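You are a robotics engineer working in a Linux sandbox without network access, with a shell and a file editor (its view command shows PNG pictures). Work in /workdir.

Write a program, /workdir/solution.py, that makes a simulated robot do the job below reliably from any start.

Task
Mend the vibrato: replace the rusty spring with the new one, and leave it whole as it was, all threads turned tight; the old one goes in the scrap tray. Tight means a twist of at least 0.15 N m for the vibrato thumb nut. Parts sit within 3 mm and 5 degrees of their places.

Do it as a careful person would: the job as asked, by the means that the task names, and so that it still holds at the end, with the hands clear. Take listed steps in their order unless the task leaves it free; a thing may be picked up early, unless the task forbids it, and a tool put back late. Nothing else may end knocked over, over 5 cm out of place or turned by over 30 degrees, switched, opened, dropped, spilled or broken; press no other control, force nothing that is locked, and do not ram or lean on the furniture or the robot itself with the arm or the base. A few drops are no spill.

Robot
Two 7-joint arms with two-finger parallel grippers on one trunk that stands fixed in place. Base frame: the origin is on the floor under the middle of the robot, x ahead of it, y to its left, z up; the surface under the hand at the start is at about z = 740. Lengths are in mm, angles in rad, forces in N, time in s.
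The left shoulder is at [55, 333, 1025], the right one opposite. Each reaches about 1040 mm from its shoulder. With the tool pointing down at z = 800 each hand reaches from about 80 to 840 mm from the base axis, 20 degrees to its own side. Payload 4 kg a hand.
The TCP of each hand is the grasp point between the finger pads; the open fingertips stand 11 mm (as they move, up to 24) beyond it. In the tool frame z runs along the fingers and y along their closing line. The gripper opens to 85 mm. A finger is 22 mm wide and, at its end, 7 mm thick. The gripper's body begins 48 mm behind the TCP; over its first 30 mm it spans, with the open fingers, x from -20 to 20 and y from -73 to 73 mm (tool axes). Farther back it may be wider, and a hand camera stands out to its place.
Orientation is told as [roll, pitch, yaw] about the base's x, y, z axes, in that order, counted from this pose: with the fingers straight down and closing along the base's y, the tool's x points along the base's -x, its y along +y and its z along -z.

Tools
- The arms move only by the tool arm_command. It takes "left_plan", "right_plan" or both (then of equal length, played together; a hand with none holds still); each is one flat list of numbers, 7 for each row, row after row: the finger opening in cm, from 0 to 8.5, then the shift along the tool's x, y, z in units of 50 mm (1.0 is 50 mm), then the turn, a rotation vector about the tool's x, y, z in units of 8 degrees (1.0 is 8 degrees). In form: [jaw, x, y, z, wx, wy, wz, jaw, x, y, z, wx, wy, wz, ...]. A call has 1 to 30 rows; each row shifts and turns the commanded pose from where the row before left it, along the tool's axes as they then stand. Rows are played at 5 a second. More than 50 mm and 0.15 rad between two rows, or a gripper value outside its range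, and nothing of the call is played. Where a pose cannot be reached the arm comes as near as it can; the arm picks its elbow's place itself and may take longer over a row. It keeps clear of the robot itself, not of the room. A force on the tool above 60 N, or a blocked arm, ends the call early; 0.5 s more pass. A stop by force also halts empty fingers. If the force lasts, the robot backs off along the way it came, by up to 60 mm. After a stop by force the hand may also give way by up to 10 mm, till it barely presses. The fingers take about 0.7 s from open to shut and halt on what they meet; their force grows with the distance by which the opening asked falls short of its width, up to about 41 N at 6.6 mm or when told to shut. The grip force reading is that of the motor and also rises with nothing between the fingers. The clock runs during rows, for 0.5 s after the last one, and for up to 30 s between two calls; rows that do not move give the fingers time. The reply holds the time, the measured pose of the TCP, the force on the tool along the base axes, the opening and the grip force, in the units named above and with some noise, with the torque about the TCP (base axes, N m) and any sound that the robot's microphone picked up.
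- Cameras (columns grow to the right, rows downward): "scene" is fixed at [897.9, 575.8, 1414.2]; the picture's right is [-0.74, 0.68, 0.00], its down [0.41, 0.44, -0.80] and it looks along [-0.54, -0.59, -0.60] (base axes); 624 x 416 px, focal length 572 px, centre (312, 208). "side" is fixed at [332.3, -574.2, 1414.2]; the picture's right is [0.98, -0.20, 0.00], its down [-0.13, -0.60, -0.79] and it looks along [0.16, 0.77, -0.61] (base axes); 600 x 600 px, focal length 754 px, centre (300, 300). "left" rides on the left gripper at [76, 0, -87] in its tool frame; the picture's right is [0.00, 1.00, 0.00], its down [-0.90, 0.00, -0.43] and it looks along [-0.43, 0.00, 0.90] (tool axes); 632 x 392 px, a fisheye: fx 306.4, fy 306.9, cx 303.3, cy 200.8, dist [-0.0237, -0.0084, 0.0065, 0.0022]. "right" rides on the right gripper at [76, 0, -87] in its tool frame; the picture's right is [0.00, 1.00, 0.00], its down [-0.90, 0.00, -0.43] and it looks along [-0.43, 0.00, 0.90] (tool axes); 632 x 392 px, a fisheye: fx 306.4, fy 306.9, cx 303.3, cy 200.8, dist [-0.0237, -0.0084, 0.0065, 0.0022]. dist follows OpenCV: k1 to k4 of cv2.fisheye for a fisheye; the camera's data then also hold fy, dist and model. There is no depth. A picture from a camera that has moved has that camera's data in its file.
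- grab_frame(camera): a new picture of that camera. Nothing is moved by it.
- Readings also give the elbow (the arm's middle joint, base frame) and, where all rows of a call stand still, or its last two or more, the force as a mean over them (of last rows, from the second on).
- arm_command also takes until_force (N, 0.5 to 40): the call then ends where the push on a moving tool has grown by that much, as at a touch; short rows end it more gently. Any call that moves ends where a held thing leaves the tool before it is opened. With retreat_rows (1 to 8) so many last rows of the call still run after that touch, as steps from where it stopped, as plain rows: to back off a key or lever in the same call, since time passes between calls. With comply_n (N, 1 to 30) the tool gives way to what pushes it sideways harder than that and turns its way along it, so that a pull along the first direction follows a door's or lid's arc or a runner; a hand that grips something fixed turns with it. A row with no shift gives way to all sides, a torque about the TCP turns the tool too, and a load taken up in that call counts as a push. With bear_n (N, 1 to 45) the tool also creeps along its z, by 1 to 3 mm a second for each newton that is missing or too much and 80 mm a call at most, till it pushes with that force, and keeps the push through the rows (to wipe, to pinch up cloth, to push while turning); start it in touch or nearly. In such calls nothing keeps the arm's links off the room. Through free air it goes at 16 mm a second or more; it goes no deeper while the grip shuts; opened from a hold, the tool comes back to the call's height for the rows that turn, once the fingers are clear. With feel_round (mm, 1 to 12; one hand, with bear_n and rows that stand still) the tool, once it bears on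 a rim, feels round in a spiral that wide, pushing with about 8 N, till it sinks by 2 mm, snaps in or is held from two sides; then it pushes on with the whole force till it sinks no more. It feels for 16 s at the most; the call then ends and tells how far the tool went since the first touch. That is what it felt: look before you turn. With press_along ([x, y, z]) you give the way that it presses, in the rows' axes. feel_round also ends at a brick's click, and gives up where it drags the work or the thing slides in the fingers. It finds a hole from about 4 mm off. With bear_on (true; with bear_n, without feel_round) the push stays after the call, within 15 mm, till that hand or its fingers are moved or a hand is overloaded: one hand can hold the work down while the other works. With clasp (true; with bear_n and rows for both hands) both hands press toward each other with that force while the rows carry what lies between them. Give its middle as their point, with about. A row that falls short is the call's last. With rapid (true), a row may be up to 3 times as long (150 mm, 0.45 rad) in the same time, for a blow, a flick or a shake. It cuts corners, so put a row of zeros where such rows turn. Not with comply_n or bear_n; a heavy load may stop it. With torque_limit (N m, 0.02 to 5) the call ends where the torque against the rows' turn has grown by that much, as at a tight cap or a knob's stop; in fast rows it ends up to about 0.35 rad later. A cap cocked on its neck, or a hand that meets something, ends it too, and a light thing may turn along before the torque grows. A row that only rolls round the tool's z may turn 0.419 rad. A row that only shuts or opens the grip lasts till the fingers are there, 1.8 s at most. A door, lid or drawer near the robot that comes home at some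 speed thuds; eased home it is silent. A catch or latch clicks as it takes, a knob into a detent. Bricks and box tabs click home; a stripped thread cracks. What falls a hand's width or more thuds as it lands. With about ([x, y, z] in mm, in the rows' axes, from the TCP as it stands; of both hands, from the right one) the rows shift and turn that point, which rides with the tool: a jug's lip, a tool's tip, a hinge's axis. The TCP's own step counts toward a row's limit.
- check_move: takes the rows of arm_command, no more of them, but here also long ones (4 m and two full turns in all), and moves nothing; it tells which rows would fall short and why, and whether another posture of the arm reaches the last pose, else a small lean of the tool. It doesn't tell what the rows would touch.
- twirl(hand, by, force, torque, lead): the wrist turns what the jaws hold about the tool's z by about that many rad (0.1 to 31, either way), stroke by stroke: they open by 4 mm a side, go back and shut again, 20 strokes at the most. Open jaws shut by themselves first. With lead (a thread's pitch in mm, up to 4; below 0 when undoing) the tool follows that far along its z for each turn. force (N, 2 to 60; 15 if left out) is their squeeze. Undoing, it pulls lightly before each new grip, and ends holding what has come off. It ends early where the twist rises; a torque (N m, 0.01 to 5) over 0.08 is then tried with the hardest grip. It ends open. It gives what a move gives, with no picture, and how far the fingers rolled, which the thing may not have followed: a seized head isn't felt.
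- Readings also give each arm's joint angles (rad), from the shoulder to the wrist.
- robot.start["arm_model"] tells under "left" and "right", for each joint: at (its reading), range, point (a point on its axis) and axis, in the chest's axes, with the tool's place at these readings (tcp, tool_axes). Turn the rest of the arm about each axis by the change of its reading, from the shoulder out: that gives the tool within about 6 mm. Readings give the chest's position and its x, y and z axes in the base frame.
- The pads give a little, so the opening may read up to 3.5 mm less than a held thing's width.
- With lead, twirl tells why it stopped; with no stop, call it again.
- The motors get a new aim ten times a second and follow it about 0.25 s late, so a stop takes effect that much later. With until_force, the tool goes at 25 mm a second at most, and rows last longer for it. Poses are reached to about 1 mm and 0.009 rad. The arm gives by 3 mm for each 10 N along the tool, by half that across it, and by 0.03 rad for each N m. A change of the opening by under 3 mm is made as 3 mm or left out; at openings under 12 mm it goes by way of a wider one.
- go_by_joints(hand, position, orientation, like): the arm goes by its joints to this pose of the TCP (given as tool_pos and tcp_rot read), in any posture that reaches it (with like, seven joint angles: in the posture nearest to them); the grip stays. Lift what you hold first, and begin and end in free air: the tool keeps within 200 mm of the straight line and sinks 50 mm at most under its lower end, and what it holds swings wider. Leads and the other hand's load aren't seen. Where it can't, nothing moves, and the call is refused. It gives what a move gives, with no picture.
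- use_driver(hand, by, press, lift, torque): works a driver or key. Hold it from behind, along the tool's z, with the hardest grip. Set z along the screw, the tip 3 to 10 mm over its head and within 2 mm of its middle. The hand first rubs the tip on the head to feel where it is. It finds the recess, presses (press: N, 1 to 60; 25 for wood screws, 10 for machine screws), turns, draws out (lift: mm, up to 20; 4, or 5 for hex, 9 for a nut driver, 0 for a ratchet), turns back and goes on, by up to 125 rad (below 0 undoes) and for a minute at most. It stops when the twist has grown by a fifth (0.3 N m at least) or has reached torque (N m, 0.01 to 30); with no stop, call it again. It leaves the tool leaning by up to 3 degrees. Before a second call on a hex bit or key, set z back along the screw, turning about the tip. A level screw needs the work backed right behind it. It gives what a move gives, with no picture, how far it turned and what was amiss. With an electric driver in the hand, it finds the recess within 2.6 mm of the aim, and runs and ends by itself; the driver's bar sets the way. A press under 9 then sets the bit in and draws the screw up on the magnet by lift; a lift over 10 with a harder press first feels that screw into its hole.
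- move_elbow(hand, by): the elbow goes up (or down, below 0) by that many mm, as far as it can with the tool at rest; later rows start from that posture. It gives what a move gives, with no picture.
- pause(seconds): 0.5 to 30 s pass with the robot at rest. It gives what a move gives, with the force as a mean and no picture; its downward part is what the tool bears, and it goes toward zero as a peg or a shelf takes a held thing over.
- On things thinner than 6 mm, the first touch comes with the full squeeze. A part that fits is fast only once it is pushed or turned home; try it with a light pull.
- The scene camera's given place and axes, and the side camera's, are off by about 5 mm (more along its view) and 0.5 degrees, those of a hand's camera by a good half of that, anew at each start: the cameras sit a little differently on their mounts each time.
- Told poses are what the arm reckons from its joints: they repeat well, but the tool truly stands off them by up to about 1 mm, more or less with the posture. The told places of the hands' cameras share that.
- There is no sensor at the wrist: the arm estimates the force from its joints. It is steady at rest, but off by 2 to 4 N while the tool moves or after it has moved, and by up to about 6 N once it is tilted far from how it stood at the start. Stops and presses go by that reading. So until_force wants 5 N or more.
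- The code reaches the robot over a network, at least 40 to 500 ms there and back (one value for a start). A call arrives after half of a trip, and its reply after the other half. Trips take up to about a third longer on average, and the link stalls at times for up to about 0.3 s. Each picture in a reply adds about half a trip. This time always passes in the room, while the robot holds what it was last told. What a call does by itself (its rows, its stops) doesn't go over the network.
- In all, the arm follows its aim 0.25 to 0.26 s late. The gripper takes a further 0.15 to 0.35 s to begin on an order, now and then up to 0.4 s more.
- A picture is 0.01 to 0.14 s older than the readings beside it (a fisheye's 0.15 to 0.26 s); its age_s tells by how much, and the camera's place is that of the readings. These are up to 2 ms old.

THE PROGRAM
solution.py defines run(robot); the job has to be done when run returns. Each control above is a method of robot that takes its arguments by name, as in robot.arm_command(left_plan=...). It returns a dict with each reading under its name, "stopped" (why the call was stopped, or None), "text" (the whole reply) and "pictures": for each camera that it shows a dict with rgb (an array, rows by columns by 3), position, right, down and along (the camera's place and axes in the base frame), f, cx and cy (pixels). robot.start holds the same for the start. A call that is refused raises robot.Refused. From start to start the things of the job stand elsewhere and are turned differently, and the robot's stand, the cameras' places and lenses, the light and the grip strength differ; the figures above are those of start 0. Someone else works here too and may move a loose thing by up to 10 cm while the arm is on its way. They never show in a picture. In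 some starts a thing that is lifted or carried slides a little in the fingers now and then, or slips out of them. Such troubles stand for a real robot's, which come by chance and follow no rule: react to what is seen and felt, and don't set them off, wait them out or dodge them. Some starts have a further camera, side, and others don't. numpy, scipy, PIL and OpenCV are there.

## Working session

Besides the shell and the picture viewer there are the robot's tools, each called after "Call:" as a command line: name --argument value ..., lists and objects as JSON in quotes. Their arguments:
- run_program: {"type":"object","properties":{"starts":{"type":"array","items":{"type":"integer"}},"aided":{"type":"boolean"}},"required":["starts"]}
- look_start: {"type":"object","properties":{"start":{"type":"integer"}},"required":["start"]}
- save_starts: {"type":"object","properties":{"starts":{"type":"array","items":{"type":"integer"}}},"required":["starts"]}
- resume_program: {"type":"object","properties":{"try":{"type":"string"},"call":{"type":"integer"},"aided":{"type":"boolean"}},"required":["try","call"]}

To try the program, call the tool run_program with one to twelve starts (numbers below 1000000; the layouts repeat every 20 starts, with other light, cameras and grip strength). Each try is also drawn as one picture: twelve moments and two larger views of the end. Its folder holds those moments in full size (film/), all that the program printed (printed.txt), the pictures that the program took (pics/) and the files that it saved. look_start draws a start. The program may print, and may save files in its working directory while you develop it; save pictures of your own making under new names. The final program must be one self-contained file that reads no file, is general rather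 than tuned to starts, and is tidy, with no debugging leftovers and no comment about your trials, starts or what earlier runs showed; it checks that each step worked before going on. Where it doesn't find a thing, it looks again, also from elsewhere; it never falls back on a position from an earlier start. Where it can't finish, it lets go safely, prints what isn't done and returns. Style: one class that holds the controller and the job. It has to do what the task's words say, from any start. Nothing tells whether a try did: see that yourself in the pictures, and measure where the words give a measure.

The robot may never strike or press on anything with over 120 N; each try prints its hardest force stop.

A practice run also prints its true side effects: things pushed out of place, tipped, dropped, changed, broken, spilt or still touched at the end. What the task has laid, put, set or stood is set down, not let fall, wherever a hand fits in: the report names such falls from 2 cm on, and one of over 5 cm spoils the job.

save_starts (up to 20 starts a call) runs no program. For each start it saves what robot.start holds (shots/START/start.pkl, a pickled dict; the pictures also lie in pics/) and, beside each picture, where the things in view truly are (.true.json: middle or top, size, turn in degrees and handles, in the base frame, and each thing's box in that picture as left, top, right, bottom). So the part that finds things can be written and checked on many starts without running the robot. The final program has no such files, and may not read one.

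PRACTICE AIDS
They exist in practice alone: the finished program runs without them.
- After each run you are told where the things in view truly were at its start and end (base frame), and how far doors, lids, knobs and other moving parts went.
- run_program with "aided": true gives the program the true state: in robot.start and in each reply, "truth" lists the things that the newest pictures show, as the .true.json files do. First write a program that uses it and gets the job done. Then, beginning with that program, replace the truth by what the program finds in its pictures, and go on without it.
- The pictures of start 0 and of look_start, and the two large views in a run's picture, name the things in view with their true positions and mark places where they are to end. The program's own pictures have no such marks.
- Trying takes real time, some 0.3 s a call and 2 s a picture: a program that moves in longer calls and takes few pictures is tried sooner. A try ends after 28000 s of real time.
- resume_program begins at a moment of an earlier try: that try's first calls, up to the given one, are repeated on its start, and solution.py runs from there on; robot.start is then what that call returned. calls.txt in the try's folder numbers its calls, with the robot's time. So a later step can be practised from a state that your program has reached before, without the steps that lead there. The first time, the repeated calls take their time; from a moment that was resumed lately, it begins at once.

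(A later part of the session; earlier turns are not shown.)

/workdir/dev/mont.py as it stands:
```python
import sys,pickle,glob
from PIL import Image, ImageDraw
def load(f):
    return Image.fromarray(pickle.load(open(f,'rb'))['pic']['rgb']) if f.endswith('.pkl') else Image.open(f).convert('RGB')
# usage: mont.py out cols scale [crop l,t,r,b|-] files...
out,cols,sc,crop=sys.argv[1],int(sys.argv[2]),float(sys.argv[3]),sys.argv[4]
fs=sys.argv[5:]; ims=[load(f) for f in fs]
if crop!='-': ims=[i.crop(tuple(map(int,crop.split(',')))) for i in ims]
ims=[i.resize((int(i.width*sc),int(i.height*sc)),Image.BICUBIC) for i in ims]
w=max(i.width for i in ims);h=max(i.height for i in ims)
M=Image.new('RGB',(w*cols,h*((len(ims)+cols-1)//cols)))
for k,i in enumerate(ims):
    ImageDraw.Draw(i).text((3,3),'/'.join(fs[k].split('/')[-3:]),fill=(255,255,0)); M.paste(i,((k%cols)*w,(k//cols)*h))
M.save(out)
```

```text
truly, at the end (base frame, mm): spring middle [486.0, -210.0, 766.0], turned 123.0 degrees; spring cap middle [470.0, 5.0, 818.0], turned -90.0 degrees; vibrato handle middle [470.0, 53.0, 824.0], turned -90.0 degrees; vibrato thumb nut middle [470.0, 5.0, 833.0], turned -90.0 degrees; rusty spring middle [470.0, 5.0, 802.0], turned -90.0 degrees; scrap tray top [401.0, -200.0, 757.0], turned -90.0 degrees; red scrap dish middle [401.0, -200.0, 766.0], turned -90.0 degrees; spring vibrato middle [496.0, 10.0, 793.0], turned -90.0 degrees; vibrato work board middle [476.0, 35.0, 750.0], turned -90.0 degrees; care kit work board middle [516.0, -135.0, 576.0], turned -90.0 degrees; flannel middle [765.0, 334.0, 760.0], its own corners [[760.0, 436.0, 741.0], [699.0, 326.0, 742.0], [770.0, 210.0, 754.0], [835.0, 430.0, 741.0]], 30% lying open; vibrato leaflet middle [787.0, -127.0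, 873.0], turned -97.0 degrees
0.05, 0.14, 0.07] w 24.0 33.0 q7 -2.197  []
    TRUTH spring [470.0, 5.0, 870.0] 123.0 0 [857.0, 883.0]
go r t 48.7 [470.5, 65.2, 890.3] [470.  65. 890.] [0.003, 0.0, 1.571] F [-2.5, -2.5, -0.5] M [0.13, -0.47, 0.04] w 24.0 33.1 q7 -2.278  []
go r t 51.2 [486.2, -210.4, 890.3] [ 486. -210.  890.] [0.002, 0.0, 1.569] F [-1.2, 0.5, 0.5] M [-0.17, -0.22, 0.06] w 24.0 33.2 q7 -1.777  []
    TRUTH spring [486.0, -210.0, 870.0] 123.0 0 [857.0, 883.0]
go r t 53.2 [486.5, -210.2, 797.5] [ 486.  -210.   797.6] [0.002, 0.0, 1.571] F [-0.7, -2.0, 0.6] M [0.11, -0.07, 0.05] w 24.0 32.5 q7 -1.77  []
go r t 54.9 [486.6, -210.3, 890.1] [ 486. -210.  890.] [0.002, 0.0, 1.569] F [-0.4, 0.3, -2.1] M [-0.27, 0.11, 0.05] w 24.0 33.0 q7 -1.782  []
    TRUTH spring [486.0, -210.0, 870.0] 123.0 0 [857.0, 883.0]
go r t 57.4 [469.9, 5.5, 890.3] [470.   5. 890.] [0.003, 0.0, 1.571] F [-1.0, -0.9, -0.3] M [0.03, -0.06, -0.01] w 24.0 33.0 q7 -2.192  []
    TRUTH spring [470.0, 5.0, 870.0] 123.0 0 [857.0, 883.0]
go r t 59.4 [470.4, 64.6, 889.5] [470.  65. 890.] [0.003, 0.0, 1.569] F [-2.2, -1.7, 0.0] M [0.08, -0.32, 0.02] w 24.0 32.9 q7 -2.288  []
go r t 61.8 [485.5, -210.9, 890.1] [ 486. -210.  890.] [0.002, 0.0, 1.569] F [-1.1, -0.2, -0.9] M [-0.19, -0.36, 0.08] w 24.0 32.7 q7 -1.773  []
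    TRUTH spring [485.0, -210.0, 870.0] 123.0 0 [857.0, 883.0]
go r t 63.8 [486.2, -209.8, 798.0] [ 486.  -210.4  797.6] [0.002, -0.002, 1.569] F [-1.2, -0.1, -0.7] M [-0.1, -0.29, -0.17] w 24.0 33.7 q7 -1.763  []
go r t 64.8 [485.9, -210.0, 798.0] [ 486.  -210.3  797.6] [0.003, 0.0, 1.569] F [-1.1, 0.2, -1.4] M [-0.13, -0.28, -0.18] w 24.0 32.8 q7 -1.763  []
go r t 67.5 [486.4, -210.4, 785.7] [ 486.  -210.3  782.6] [0.003, 0.0, 1.569] F [-0.9, -1.0, 0.5] M [-0.01, -0.23, -0.1] w 24.0 33.0 q7 -1.756 stopped in row 8 (right hand): the force on the tool changed by as much as was asked; the  []
grip r t 69.0 [486.4, -210.4, 785.7]  [0.003, 0.0, 1.569] F [-0.5, -0.9, 0.1] M [-0.01, -0.19, -0.12] w 38.1 0.1 q7 -1.756  []
go r t 70.7 [486.3, -210.7, 880.2] [ 486.  -210.3  880. ] [0.002, 0.0, 1.569] F [-1.7, -0.4, 0.2] M [-0.1, -0.29, -0.01] w 37.5 0.2 q7 -1.773  []
    TRUTH spring [486.0, -210.0, 766.0] 123.0 0 [753.0, 779.0]
go r t 72.7 [400.8, -199.5, 880.0] [ 401. -200.  880.] [0.002, 0.0, 1.569] F [0.1, 0.1, -1.4] M [-0.12, -0.13, -0.09] w 37.5 0.0 q7 -1.869  []
    TRUTH red scrap dish [401.0, -200.0, 766.0] -90.0 0 [753.0, 779.0]
    TRUTH spring vibrato [496.0, 10.0, 793.0] -90.0 0 [753.0, 834.0]

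start 38: the program ran to its end; ended at 82 s after 51 calls; force stops 0; side effects: none; picture: runs/009_start38/film.png
truly, at the start (base frame, mm): spring middle [539.0, -152.0, 753.0], turned 150.0 degrees; spring cap middle [370.0, 5.0, 818.0], turned -90.0 degrees; vibrato handle middle [370.0, 53.0, 824.0], turned -90.0 degrees; vibrato thumb nut middle [370.0, 5.0, 833.0], turned -90.0 degrees; rusty spring middle [370.0, 5.0, 802.0], turned -90.0 degrees; scrap tray top [371.0, -186.0, 757.0], turned 82.0 degrees; red scrap dish middle [371.0, -186.0, 766.0], turned 82.0 degrees; spring vibrato middle [396.0, 10.0, 793.0], turned -90.0 degrees; vibrato work board middle [376.0, 35.0, 750.0], turned -90.0 degrees; vibrato leaflet middle [703.0, -20.0, 873.0], turned -86.0 degrees; flannel middle [665.0, 333.0, 760.0], its own corners [[660.0, 436.0, 741.0], [599.0, 326.0, 742.0], [670.0, 209.0, 754.0], [735.0, 430.0, 741.0]], 30% lying open
truly, at the end (base frame, mm): spring middle [559.0, -151.0, 752.0], turned 91.0 degrees; spring cap middle [370.0, 5.0, 818.0], turned -90.0 degrees; vibrato handle middle [370.0, 53.0, 824.0], turned -90.0 degrees; vibrato thumb nut middle [370.0, 5.0, 833.0], turned -90.0 degrees; rusty spring middle [370.0, 5.0, 802.0], turned -90.0 degrees; scrap tray top [371.0, -186.0, 757.0], turned 82.0 degrees; red scrap dish middle [371.0, -186.0, 766.0], turned 82.0 degrees; spring vibrato middle [396.0, 10.0, 793.0], turned -90.0 degrees; vibrato work board middle [376.0, 35.0, 750.0], turned -90.0 degrees; vibrato leaflet middle [703.0, -20.0, 873.0], turned -86.0 degrees; flannel middle [665.0, 333.0, 760.0], its own corners [[660.0, 436.0, 741.0], [599.0, 326.0, 742.0], [670.0, 209.0, 754.0], [735.0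, 430.0, 741.0]], 30% lying open
    TRUTH spring [370.0, 5.0, 864.0] 150.0 1 [851.0, 878.0]
go r t 55.3 [370.2, 65.2, 889.7] [370.  65. 890.] [0.002, -0.002, -3.14] F [-0.2, -0.1, 0.3] M [0.03, -0.28, -0.07] w 24.0 29.1 q7 -0.927  []
go r t 58.0 [538.6, -152.5, 889.6] [ 539. -152.  890.] [0.002, -0.002, -3.14] F [0.2, 0.7, 0.3] M [-0.25, -0.02, 0.05] w 24.0 28.4 q7 -0.382  []
    TRUTH spring [539.0, -152.0, 864.0] 150.0 1 [850.0, 877.0]
go r t 60.4 [538.8, -152.1, 790.3] [ 539.  -152.   790.6] [0.004, -0.002, -3.14] F [0.0, -0.4, -0.8] M [-0.04, -0.21, 0.09] w 24.0 29.5 q7 -0.389  []
go r t 62.1 [538.5, -151.7, 889.8] [ 539. -152.  890.] [0.002, -0.002, -3.14] F [-0.6, -0.8, 0.2] M [0.07, -0.28, -0.19] w 24.0 28.8 q7 -0.382  []
    TRUTH spring [539.0, -152.0, 864.0] 149.0 3 [850.0, 878.0]
go r t 65.2 [369.8, 5.8, 890.5] [370.   5. 890.] [-0.003, -0.003, -3.142] F [-0.6, -0.6, -3.1] M [0.05, -0.38, 0.06] w 24.0 28.8 q7 -0.857  []
    TRUTH spring [370.0, 6.0, 864.0] 149.0 4 [850.0, 878.0]
go r t 67.4 [369.8, 66.1, 890.2] [370.  65. 890.] [-0.002, -0.003, -3.14] F [-0.6, -1.8, -0.7] M [0.19, -0.28, 0.06] w 24.0 28.7 q7 -0.937  []
go r t 70.0 [538.3, -153.3, 890.2] [ 539. -152.  890.] [-0.002, -0.003, -3.142] F [-1.0, -0.5, -0.3] M [-0.03, -0.38, -0.02] w 24.0 29.1 q7 -0.375  []
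    TRUTH spring [538.0, -153.0, 864.0] 149.0 4 [850.0, 878.0]
go r t 72.2 [538.2, -152.0, 790.7] [ 538.8 -152.8  790.6] [-0.002, -0.003, -3.142] F [-1.3, -2.4, 1.1] M [0.21, -0.51, -0.06] w 24.0 28.9 q7 -0.38  []
go r t 73.4 [538.1, -151.9, 791.1] [ 538.8 -152.8  790.6] [-0.002, -0.003, -3.14] F [-1.3, -2.0, 1.4] M [0.15, -0.54, -0.06] w 24.0 28.3 q7 -0.38  []
go r t 75.0 [538.3, -151.9, 790.2] [ 538.8 -152.8  775.6] [-0.002, -0.003, -3.142] F [-1.0, -1.9, 2.0] M [0.09, -0.51, -0.01] w 24.0 29.1 q7 -0.38 stopped in row 3 (right hand): the force on the tool changed by as much as was asked; the  []
grip r t 76.5 [538.3, -151.9, 790.3]  [-0.002, -0.003, -3.142] F [-0.8, -1.8, 2.2] M [0.06, -0.45, -0.01] w 38.1 0.1 q7 -0.38  []
go r t 78.1 [537.9, -152.6, 880.2] [ 538.8 -152.8  880. ] [-0.003, -0.003, -3.14] F [0.2, 0.5, 1.0] M [-0.14, -0.12, -0.05] w 38.1 0.0 q7 -0.374  []
    TRUTH spring [559.0, -151.0, 752.0] 91.0 90 [735.0, 769.0]
go r t 80.9 [370.2, -185.9, 880.0] [ 371. -186.  880.] [-0.002, -0.003, -3.142] F [0.8, -1.2, -0.7] M [0.07, -0.03, 0.02] w 38.1 0.0 q7 -0.457  []
    TRUTH red scrap dish [371.0, -186.0, 766.0] 82.0 0 [753.0, 779.0]
    TRUTH spring vibrato [396.0, 10.0, 793.0] -90.0 0 [753.0, 834.0]

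start 39: the program ran to its end; ended at 57 s after 51 calls; force stops 0; side effects: none; picture: runs/009_start39/film.png
truly, at the start (base frame, mm): spring middle [663.0, 18.0, 766.0], turned -123.0 degrees; spring cap middle [520.0, 105.0, 818.0], turned -90.0 degrees; vibrato handle middle [520.0, 153.0, 824.0], turned -90.0 degrees; vibrato thumb nut middle [520.0, 105.0, 833.0], turned -90.0 degrees; rusty spring middle [520.0, 105.0, 802.0], turned -90.0 degrees; scrap tray top [509.0, -92.0, 757.0], turned -63.0 degrees; spring vibrato middle [546.0, 110.0, 793.0], turned -90.0 degrees; vibrato work board middle [526.0, 135.0, 750.0], turned -90.0 degrees; red scrap dish middle [509.0, -92.0, 766.0], turned -63.0 degrees
truly, at the end (base frame, mm): spring middle [663.0, 19.0, 766.0], turned -123.0 degrees; spring cap middle [520.0, 105.0, 818.0], turned -90.0 degrees; vibrato handle middle [520.0, 153.0, 824.0], turned -90.0 degrees; vibrato thumb nut middle [520.0, 105.0, 833.0], turned -90.0 degrees; rusty spring middle [520.0, 105.0, 802.0], turned -90.0 degrees; scrap tray top [509.0, -92.0, 757.0], turned -63.0 degrees; red scrap dish middle [509.0, -92.0, 766.0], turned -63.0 degrees; spring vibrato middle [546.0, 110.0, 793.0], turned -90.0 degrees; vibrato work board middle [526.0, 135.0, 750.0], turned -90.0 degrees; vibrato leaflet middle [844.0, -35.0, 873.0], turned -97.0 degrees; flannel middle [815.0, 434.0, 760.0], its own corners [[810.0, 536.0, 741.0], [749.0, 426.0, 742.0], [820.0, 310.0, 754.0], [885.0, 530.0, 741.0]], 30% lying open
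0.0] [520. 105. 890.] [-0.004, 0.0, 1.572] F [0.7, 0.6, -1.7] M [-0.16, 0.35, 0.02] w 24.0 42.7 q7 -2.126  []
    TRUTH spring [520.0, 106.0, 870.0] -123.0 0 [857.0, 883.0]
go r t 37.8 [520.2, 165.2, 889.6] [520. 165. 890.] [-0.004, -0.002, 1.572] F [0.3, -0.1, 0.1] M [-0.04, 0.02, -0.11] w 24.0 43.0 q7 -2.243  []
go r t 39.6 [663.6, 18.0, 889.6] [663.  18. 890.] [-0.004, 0.0, 1.572] F [-0.2, 0.4, -1.6] M [-0.2, 0.0, 0.01] w 24.0 42.9 q7 -1.99  []
    TRUTH spring [664.0, 18.0, 870.0] -123.0 0 [857.0, 883.0]
go r t 41.0 [663.1, 18.5, 797.6] [663.1  18.  797.6] [-0.004, -0.002, 1.572] F [-0.8, -0.4, -0.6] M [0.01, 0.0, 0.0] w 24.0 42.8 q7 -1.953  []
go r t 42.4 [663.5, 18.2, 890.3] [663.1  18.  890. ] [0.0, 0.0, 1.572] F [0.8, 1.6, -0.7] M [-0.39, 0.21, -0.01] w 24.0 43.5 q7 -1.995  []
    TRUTH spring [664.0, 19.0, 871.0] -123.0 0 [858.0, 884.0]
go r t 44.1 [519.4, 105.9, 889.8] [520. 105. 890.] [0.002, 0.0, 1.572] F [0.5, 0.1, -1.2] M [-0.07, 0.07, -0.08] w 24.0 43.0 q7 -2.126  []
    TRUTH spring [519.0, 106.0, 870.0] -123.0 0 [857.0, 883.0]
go r t 45.4 [520.1, 165.0, 889.7] [520. 165. 890.] [0.0, 0.0, 1.572] F [0.4, 0.1, -0.3] M [-0.08, 0.17, -0.08] w 24.0 43.3 q7 -2.243  []
go r t 47.3 [663.8, 17.8, 889.4] [663.  18. 890.] [0.0, 0.001, 1.572] F [0.1, 0.4, -1.8] M [-0.08, 0.0, 0.04] w 24.0 42.8 q7 -1.991  []
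    TRUTH spring [664.0, 18.0, 870.0] -123.0 0 [857.0, 883.0]
go r t 48.5 [663.4, 19.0, 798.7] [663.3  18.  797.6] [0.0, -0.002, 1.572] F [-2.6, 0.0, -0.4] M [0.01, -0.51, -0.02] w 24.0 42.7 q7 -1.955  []
go r t 49.3 [662.9, 18.2, 797.3] [663.3  18.  797.6] [0.0, 0.0, 1.572] F [-0.8, 1.1, 0.0] M [-0.11, -0.2, 0.03] w 24.0 43.2 q7 -1.955  []
go r t 51.7 [663.3, 18.5, 785.3] [663.3  18.  782.6] [0.0, 0.0, 1.572] F [0.2, 0.3, 1.4] M [-0.14, 0.03, -0.01] w 24.0 42.7 q7 -1.953 stopped in row 8 (right hand): the force on the tool changed by as much as was asked; the  []
grip r t 52.9 [663.3, 18.5, 785.3]  [0.0, 0.0, 1.572] F [0.6, 0.5, 1.1] M [-0.14, 0.03, -0.02] w 37.6 0.2 q7 -1.953  []
go r t 54.4 [663.2, 18.4, 880.5] [663.3  18.  880. ] [0.0, 0.0, 1.572] F [-1.4, 1.1, -1.7] M [-0.18, -0.1, -0.04] w 37.6 0.1 q7 -1.99  []
    TRUTH spring [663.0, 19.0, 766.0] -123.0 0 [753.0, 779.0]
go r t 56.5 [508.8, -91.9, 880.3] [509. -92. 880.] [0.0, 0.0, 1.572] F [-0.3, 1.8, -0.6] M [-0.3, -0.02, 0.05] w 37.6 0.0 q7 -1.799  []
    TRUTH red scrap dish [509.0, -92.0, 766.0] -63.0 0 [753.0, 779.0]
    TRUTH spring vibrato [546.0, 110.0, 793.0] -90.0 0 [753.0, 834.0]

start 24: the program ran to its end; ended at 83 s after 51 calls; force stops 0; side effects: none; picture: runs/009_start24/film.png
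truly, at the start (base frame, mm): spring middle [532.0, -49.0, 766.0], turned -172.0 degrees; spring cap middle [420.0, 105.0, 818.0], turned -90.0 degrees; vibrato handle middle [420.0, 153.0, 824.0], turned -90.0 degrees; vibrato thumb nut middle [420.0, 105.0, 833.0], turned -90.0 degrees; rusty spring middle [420.0, 105.0, 802.0], turned -90.0 degrees; scrap tray top [485.0, -150.0, 757.0], turned -175.0 degrees; red scrap dish middle [485.0, -150.0, 766.0], turned -175.0 degrees; spring vibrato middle [446.0, 110.0, 793.0], turned -90.0 degrees; vibrato work board middle [426.0, 135.0, 750.0], turned -90.0 degrees; vibrato leaflet middle [727.0, 82.0, 873.0], turned -99.0 degrees; flannel middle [715.0, 433.0, 760.0], its own corners [[710.0, 536.0, 741.0], [649.0, 426.0, 742.0], [720.0, 309.0, 754.0], [785.0, 530.0, 741.0]], 30% lying open
truly, at the end (base frame, mm): spring middle [533.0, -49.0, 766.0], turned -171.0 degrees; spring cap middle [420.0, 105.0, 818.0], turned -90.0 degrees; vibrato handle middle [420.0, 153.0, 824.0], turned -90.0 degrees; vibrato thumb nut middle [420.0, 105.0, 833.0], turned -90.0 degrees; rusty spring middle [420.0, 105.0, 802.0], turned -90.0 degrees; scrap tray top [485.0, -150.0, 757.0], turned -175.0 degrees; red scrap dish middle [485.0, -150.0, 766.0], turned -175.0 degrees; spring vibrato middle [446.0, 110.0, 793.0], turned -90.0 degrees; vibrato work board middle [426.0, 135.0, 750.0], turned -90.0 degrees; vibrato leaflet middle [727.0, 82.0, 873.0], turned -99.0 degrees; flannel middle [715.0, 433.0, 760.0], its own corners [[710.0, 536.0, 741.0], [649.0, 426.0, 742.0], [720.0, 309.0, 754.0], [785.0, 530.0, 741.0]], 30% lying open
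 0.11] w 23.6 26.5 q7 -2.168  []
    TRUTH spring [420.0, 104.0, 870.0] -171.0 0 [857.0, 883.0]
go r t 55.2 [419.6, 165.1, 889.6] [420. 165. 890.] [-0.002, -0.002, 1.571] F [1.0, -0.9, -2.9] M [0.09, 0.23, 0.1] w 23.6 26.4 q7 -2.269  []
go r t 57.7 [532.6, -49.7, 889.9] [532. -49. 890.] [-0.002, -0.002, 1.569] F [-1.0, 0.0, -1.7] M [-0.1, -0.07, -0.15] w 23.6 26.5 q7 -1.827  []
    TRUTH spring [532.0, -50.0, 870.0] -171.0 0 [857.0, 883.0]
go r t 60.1 [531.7, -48.9, 797.0] [532.1 -49.2 797.6] [-0.002, -0.002, 1.569] F [-0.4, -0.1, -1.2] M [0.07, 0.14, 0.18] w 23.6 26.9 q7 -1.777  []
go r t 61.9 [532.9, -49.1, 890.5] [532.1 -49.2 890. ] [-0.002, -0.002, 1.569] F [-1.9, -1.2, -1.1] M [0.07, -0.18, -0.04] w 23.6 27.2 q7 -1.829  []
    TRUTH spring [533.0, -49.0, 870.0] -171.0 0 [857.0, 883.0]
go r t 65.0 [420.3, 104.6, 890.1] [420. 105. 890.] [-0.002, -0.002, 1.569] F [-0.1, -0.8, -1.5] M [-0.08, 0.19, 0.01] w 23.6 26.7 q7 -2.182  []
    TRUTH spring [420.0, 104.0, 870.0] -171.0 0 [857.0, 883.0]
go r t 67.3 [420.4, 164.9, 890.1] [420. 165. 890.] [-0.002, -0.002, 1.569] F [0.0, -0.2, -2.7] M [-0.13, 0.06, -0.03] w 23.6 26.4 q7 -2.279  []
go r t 69.7 [532.6, -49.7, 890.6] [532. -49. 890.] [-0.002, -0.002, 1.569] F [0.0, -0.1, -3.1] M [0.0, 0.12, -0.02] w 23.6 27.0 q7 -1.827  []
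    TRUTH spring [533.0, -50.0, 869.0] -171.0 0 [856.0, 882.0]
go r t 72.1 [532.0, -49.2, 796.6] [532.  -49.  797.6] [0.0, -0.002, 1.569] F [-1.0, 0.2, -2.2] M [-0.1, 0.06, 0.13] w 23.6 27.0 q7 -1.777  []
go r t 73.3 [532.3, -49.2, 797.2] [532.  -49.  797.6] [-0.002, -0.002, 1.569] F [-0.8, 0.2, -2.3] M [-0.1, 0.1, 0.12] w 23.6 26.5 q7 -1.777  []
go r t 76.1 [533.0, -49.0, 786.3] [532.  -49.  782.6] [-0.002, -0.002, 1.569] F [-0.5, -0.4, -1.3] M [-0.05, 0.1, 0.06] w 23.6 27.0 q7 -1.772 stopped in row 8 (right hand): the force on the tool changed by as much as was asked; the  []
grip r t 77.8 [533.0, -49.0, 786.2]  [-0.002, -0.002, 1.569] F [-0.5, -0.5, -1.7] M [-0.04, 0.1, 0.06] w 37.6 0.1 q7 -1.772  []
go r t 79.6 [532.6, -49.0, 880.4] [532. -49. 880.] [-0.002, -0.002, 1.569] F [-0.4, -0.1, -2.4] M [-0.16, 0.12, 0.24] w 37.6 0.1 q7 -1.826  []
    TRUTH spring [533.0, -49.0, 766.0] -171.0 0 [753.0, 779.0]
go r t 82.3 [485.0, -150.7, 880.0] [ 485. -150.  880.] [-0.002, -0.004, 1.569] F [0.0, -0.2, -1.2] M [0.01, 0.14, 0.15] w 37.6 0.0 q7 -1.658  []
    TRUTH red scrap dish [485.0, -150.0, 766.0] -175.0 0 [753.0, 779.0]
    TRUTH spring vibrato [446.0, 110.0, 793.0] -90.0 0 [753.0, 834.0]
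```

```bash
ls /workdir/runs
```

```text
002_start0
003_start0
004_start0
005_start0
006_start0
007_start0
008_start0
009_start21
009_start22
009_start23
009_start24
009_start25
009_start27
009_start30
009_start31
009_start32
009_start34
009_start38
009_start39
```

```bash
cd /workdir; grep -v "^right_\|^chest\|^left_" runs/009_start22/printed.txt | cut -c1-230 | head -32; echo; cut -c1-170 runs/009_start31/printed.txt | head -30; echo; cut -c1-170 runs/009_start25/printed.txt | tail -22|head -12
```

```text
SHORT [-12.2 -31.    4.3] .0, 0.0, 0.0]
left joints allow a turn about the tool's z of: [6.283, 0.0]
go l t 2.8 [507.8, 454.0, 1004.3] [ 520.  485. 1000.] [0.0, -0.005, 1.204] F [0.1, -0.6, 2.3] M [0.09, 0.08, 0.02] w 0.0 31.1 q7 -3.058  []
go r t 5.6 [544.5, 164.9, 910.2] [545. 165. 910.] [0.0, 0.0, 0.0] F [-0.1, 0.6, 0.1] M [-0.06, 0.0, -0.07] w 85.0 0.2 q7 2.285  []
    TRUTH spring [576.0, -90.0, 766.0] -92.0 0 [753.0, 779.0]
    TRUTH red scrap dish [451.0, -50.0, 766.0] -90.0 0 [753.0, 779.0]
    TRUTH spring vibrato [546.0, 160.0, 793.0] -90.0 0 [753.0, 834.0]
go r t 9.6 [545.0, 134.9, 910.6] [545. 135. 910.] [-0.004, -0.002, -1.567] F [-0.1, 1.3, -1.4] M [-0.07, 0.14, -0.06] w 85.0 0.0 q7 0.785  []
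SHORT [ 7.6 -9.7  0.4] nt angles: [0.822, 1.03, 0.086, 0.609, -0.077, 1.508, -0.267]
right hand out of reach, approached as far as the arm can: row 9 (row 9: the arm would meet the other arm; short by 3.0 mm and 0.122 rad)
right joints allow a turn about the tool's z of: [1.571, -0.349]
go r t 12.7 [527.6, 155.3, 910.4] [520. 165. 910.] [-0.003, -0.004, -2.634] F [0.0, 0.4, -0.3] M [0.13, -0.08, -0.03] w 85.0 0.0 q7 -0.267  []
SHORT [ -2.2 -19.9   0.3] joint angles: [0.822, 1.03, 0.087, 0.609, -0.079, 1.508, -0.281]
right hand out of reach, approached as far as the arm can: row 1 (row 1: the arm would meet the other arm; short by 1.0 mm and 0.122 rad)
right joints allow a turn about the tool's z of: [1.571, 0.0]
go r t 14.2 [527.8, 155.1, 910.3] [530. 175. 910.] [-0.004, -0.004, -2.651] F [0.2, 0.3, -0.6] M [0.15, -0.05, -0.06] w 85.0 0.1 q7 -0.281  []
SHORT [ 11.3 141.4 -13.7] les: [0.796, 1.276, 0.133, 0.037, -0.133, 1.822, -0.3]
right hand out of reach, approached as far as the arm can: row 1 (row 1: joint 4 at its end (1 is at the shoulder); short by 5.0 mm and 0.0 rad)
right joints allow a turn about the tool's z of: [2.793, -3.316]
go r t 16.7 [556.3, 176.4, 916.3] [545.  35. 930.] [-0.003, 0.005, -2.651] F [-0.2, 0.8, -0.5] M [-0.07, -0.08, -0.03] w 85.0 0.1 q7 -0.3  []
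    TRUTH spring [576.0, -90.0, 766.0] -92.0 0 [753.0, 779.0]
    TRUTH red scrap dish [451.0, -50.0, 766.0] -90.0 0 [753.0, 779.0]
    TRUTH spring vibrato [546.0, 160.0, 793.0] -90.0 0 [753.0, 834.0]
yaw -270.0 8
SHORT [-18.2 266.3  14.7] es: [0.792, 1.285, 0.133, 0.019, -0.134, 1.829, -0.3]
right hand out of reach, approached as far as the arm can: row 1 (row 1: joint 4 at its end (1 is at the shoulder); short by 43.0 mm and 0.0 rad)
right joints allow a turn about the tool's z of: [2.793, -3.316]
go r t 18.9 [557.8, 176.3, 914.7] [576. -90. 900.] [-0.004, 0.007, -2.651] F [0.0, 0.5, -0.5] M [0.01, 0.05, -0.01] w 38.1 0.0 q7 -0.3  []
    TRUTH spring [576.0, -90.0, 766.0] -92.0 0 [753.0, 779.0]
SHORT [-15.9 267.7  83.3] les: [0.792, 1.286, 0.143, 0.019, -0.143, 1.82, -0.3]
right hand out of reach, approached as far as the arm can: row 1 (row 1: joint 4 at its end (1 is at the shoulder); short by 37.0 mm and 0.0 rad)
right joints allow a turn about the tool's z of: [2.793, -3.316]

go l t 3.1 [419.5, 335.0, 1000.4] [ 420.  335. 1000.] [0.0, 0.003, 1.571] F [0.8, -1.0, 0.1] M [0.04, 0.28, 0.12] w 0.0 31.1 q7 1.527  []
go r t 5.3 [444.5, 15.0, 909.5] [445.  15. 910.] [-0.002, -0.002, 0.0] F [-0.3, -0.9, 0.7] M [0.08, -0.15, -0.07] w 85.0 0.0 q7 1.909  []
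    TRUTH spring [556.0, -58.0, 766.0] -179.0 0 [753.0, 779.0]
    TRUTH red scrap dish [505.0, -257.0, 766.0] 38.0 0 [753.0, 779.0]
    TRUTH spring vibrato [446.0, 10.0, 793.0] -90.0 0 [753.0, 834.0]
go r t 9.3 [444.3, -15.4, 909.5] [445. -15. 910.] [0.002, 0.002, -1.573] F [-0.7, -0.1, 0.8] M [0.0, -0.21, -0.09] w 85.0 0.1 q7 0.585  []
go r t 13.2 [420.1, 14.0, 910.1] [420.  15. 910.] [-0.007, -0.002, 3.138] F [-1.1, -1.0, 1.1] M [0.22, -0.3, -0.02] w 85.0 0.2 q7 -0.833  []
go r t 17.1 [429.7, 25.5, 909.8] [430.  25. 910.] [-0.002, -0.003, 1.569] F [-0.5, 0.0, 2.2] M [0.08, -0.21, -0.03] w 85.0 0.1 q7 -2.192  []
go r t 19.4 [444.7, -114.9, 930.2] [ 445. -115.  930.] [0.001, -0.002, 1.571] F [-0.3, 0.6, 1.4] M [-0.11, -0.15, -0.16] w 85.0 0.1 q7 -1.934  []
    TRUTH spring [556.0, -58.0, 766.0] -179.0 0 [753.0, 779.0]
    TRUTH red scrap dish [505.0, -257.0, 766.0] 38.0 0 [753.0, 779.0]
    TRUTH spring vibrato [446.0, 10.0, 793.0] -90.0 0 [753.0, 834.0]
yaw -270.0 8
go r t 21.5 [555.7, -57.9, 899.8] [556. -58. 900.] [0.005, 0.003, 1.572] F [-1.5, -0.8, 1.0] M [0.17, -0.34, -0.12] w 37.4 0.1 q7 -1.922  []
    TRUTH spring [556.0, -58.0, 766.0] -179.0 0 [753.0, 779.0]
go r t 23.5 [555.5, -58.2, 829.3] [556. -58. 830.] [0.003, 0.002, 1.572] F [-0.7, 0.0, 1.3] M [-0.02, -0.19, -0.05] w 37.4 0.0 q7 -1.899  []
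    TRUTH spring [537.0, -114.0, 766.0] 171.0 0 [753.0, 779.0]
go r t 25.2 [536.7, -113.7, 830.3] [ 537. -114.  830.] [0.002, -0.001, 1.573] F [-0.5, 0.5, 0.5] M [-0.11, -0.09, -0.01] w 37.4 0.1 q7 -1.822  []
go r t 28.1 [536.0, -113.7, 785.7] [ 537.  -114.   785.6] [0.002, 0.0, 1.573] F [-0.6, -0.2, 1.3] M [0.13, -0.22, 0.11] w 37.4 0.1 q7 -1.805  []
    TRUTH spring [534.0, -122.0, 766.0] 171.0 0 [753.0, 779.0]
grip r t 30.8 [536.5, -113.7, 786.3]  [0.0, -0.001, 1.573] F [-1.0, -0.6, 3.8] M [0.12, -0.25, 0.06] w 23.4 37.6 q7 -1.806  []
go r t 33.0 [537.1, -114.0, 890.2] [ 536.5 -114.   890. ] [0.002, -0.001, 1.573] F [-2.7, 0.7, 0.9] M [-0.17, -0.47, -0.18] w 23.4 38.1 q7 -1.838  []
    TRUTH spring [537.0, -122.0, 870.0] 170.0 0 [857.0, 883.0]
go r t 35.5 [419.6, 5.6, 890.0] [420.   5. 890.] [0.002, -0.001, 1.573] F [-0.1, -0.3, -0.5] M [0.14, -0.18, -0.01] w 23.4 38.6 q7 -2.161  []
    TRUTH spring [420.0, -3.0, 870.0] 170.0 0 [857.0, 883.0]
go r t 37.3 [420.3, 65.5, 890.3] [420.  65. 890.] [0.0, -0.001, 1.573] F [-0.8, -0.2, 1.0] M [-0.01, -0.25, -0.05] w 23.4 38.4 q7 -2.248  []
go r t 39.4 [537.3, -114.2, 889.9] [ 537. -114.  890.] [0.002, 0.0, 1.571] F [-0.6, 0.2, 0.6] M [-0.06, -0.14, -0.14] w 23.4 38.1 q7 -1.833  []
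    TRUTH spring [538.0, -122.0, 870.0] 170.0 0 [857.0, 883.0]
go r t 41.4 [537.3, -113.6, 798.2] [ 537.  -114.   797.6] [0.0, -0.001, 1.573] F [-1.0, -0.7, 0.5] M [0.13, -0.17, -0.04] w 23.4 38.3 q7 -1.81  []
go r t 43.0 [537.0, -114.4, 890.2] [ 537. -114.  890.] [0.002, -0.001, 1.573] F [0.6, -0.1, 0.0] M [0.01, -0.08, -0.09] w 23.4 38.5 q7 -1.84  []

    TRUTH spring [540.0, -177.0, 753.0] 118.0 0 [740.0, 766.0]
go r t 23.5 [539.8, -177.5, 830.2] [ 540. -177.  830.] [-0.002, -0.003, -3.142] F [1.0, -1.4, -1.3] M [0.31, 0.22, -0.1] w 38.4 0.0 q7 -0.314  []
    TRUTH spring [540.0, -177.0, 753.0] 118.0 0 [740.0, 766.0]
go r t 24.7 [539.7, -177.5, 830.4] [ 540. -177.  830.] [-0.002, -0.002, -3.142] F [1.0, -1.3, -1.3] M [0.31, 0.23, -0.11] w 38.4 0.0 q7 -0.314  []
go r t 27.7 [539.7, -177.3, 777.9] [ 540.  -177.   778.6] [-0.002, -0.003, -3.142] F [0.7, -0.4, 0.6] M [0.16, 0.1, -0.13] w 38.4 0.0 q7 -0.316  []
    TRUTH spring [540.0, -177.0, 753.0] 118.0 0 [740.0, 766.0]
grip r t 30.0 [539.8, -177.2, 778.3]  [-0.002, -0.002, -3.142] F [0.7, -0.4, 0.7] M [0.14, 0.09, -0.14] w 24.0 40.1 q7 -0.316  []
go r t 31.9 [539.5, -177.2, 890.9] [ 540. -177.  890.] [-0.002, -0.002, 3.142] F [0.0, -1.0, 0.2] M [0.14, 0.06, -0.04] w 24.0 39.9 q7 -0.314  []
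    TRUTH spring [540.0, -177.0, 865.0] 118.0 0 [852.0, 878.0]
go r t 34.3 [369.4, 4.2, 889.8] [370.   5. 890.] [-0.002, -0.002, -3.142] F [0.5, -2.2, -0.9] M [0.36, 0.0, -0.06] w 24.0 39.5 q7 -0.843  []
    TRUTH spring [370.0, 4.0, 864.0] 118.0 0 [851.0, 877.0]
go r t 35.9 [370.1, 64.6, 889.0] [370.  65. 890.] [-0.002, -0.002, 3.141] F [1.2, -2.1, 1.1] M [0.28, 0.08, -0.02] w 24.0 39.5 q7 -0.925  []
```

```bash
cd /workdir; python dev/mont.py /tmp/a.png 4 0.75 - runs/009_start{21,22,23,24,25,27,30,31,32,34,38,39}/v3.pkl runs/009_start{21,22,23,24,25,27,30,31,32,34,38,39}/v0.pkl
```

```text
(no output)
```

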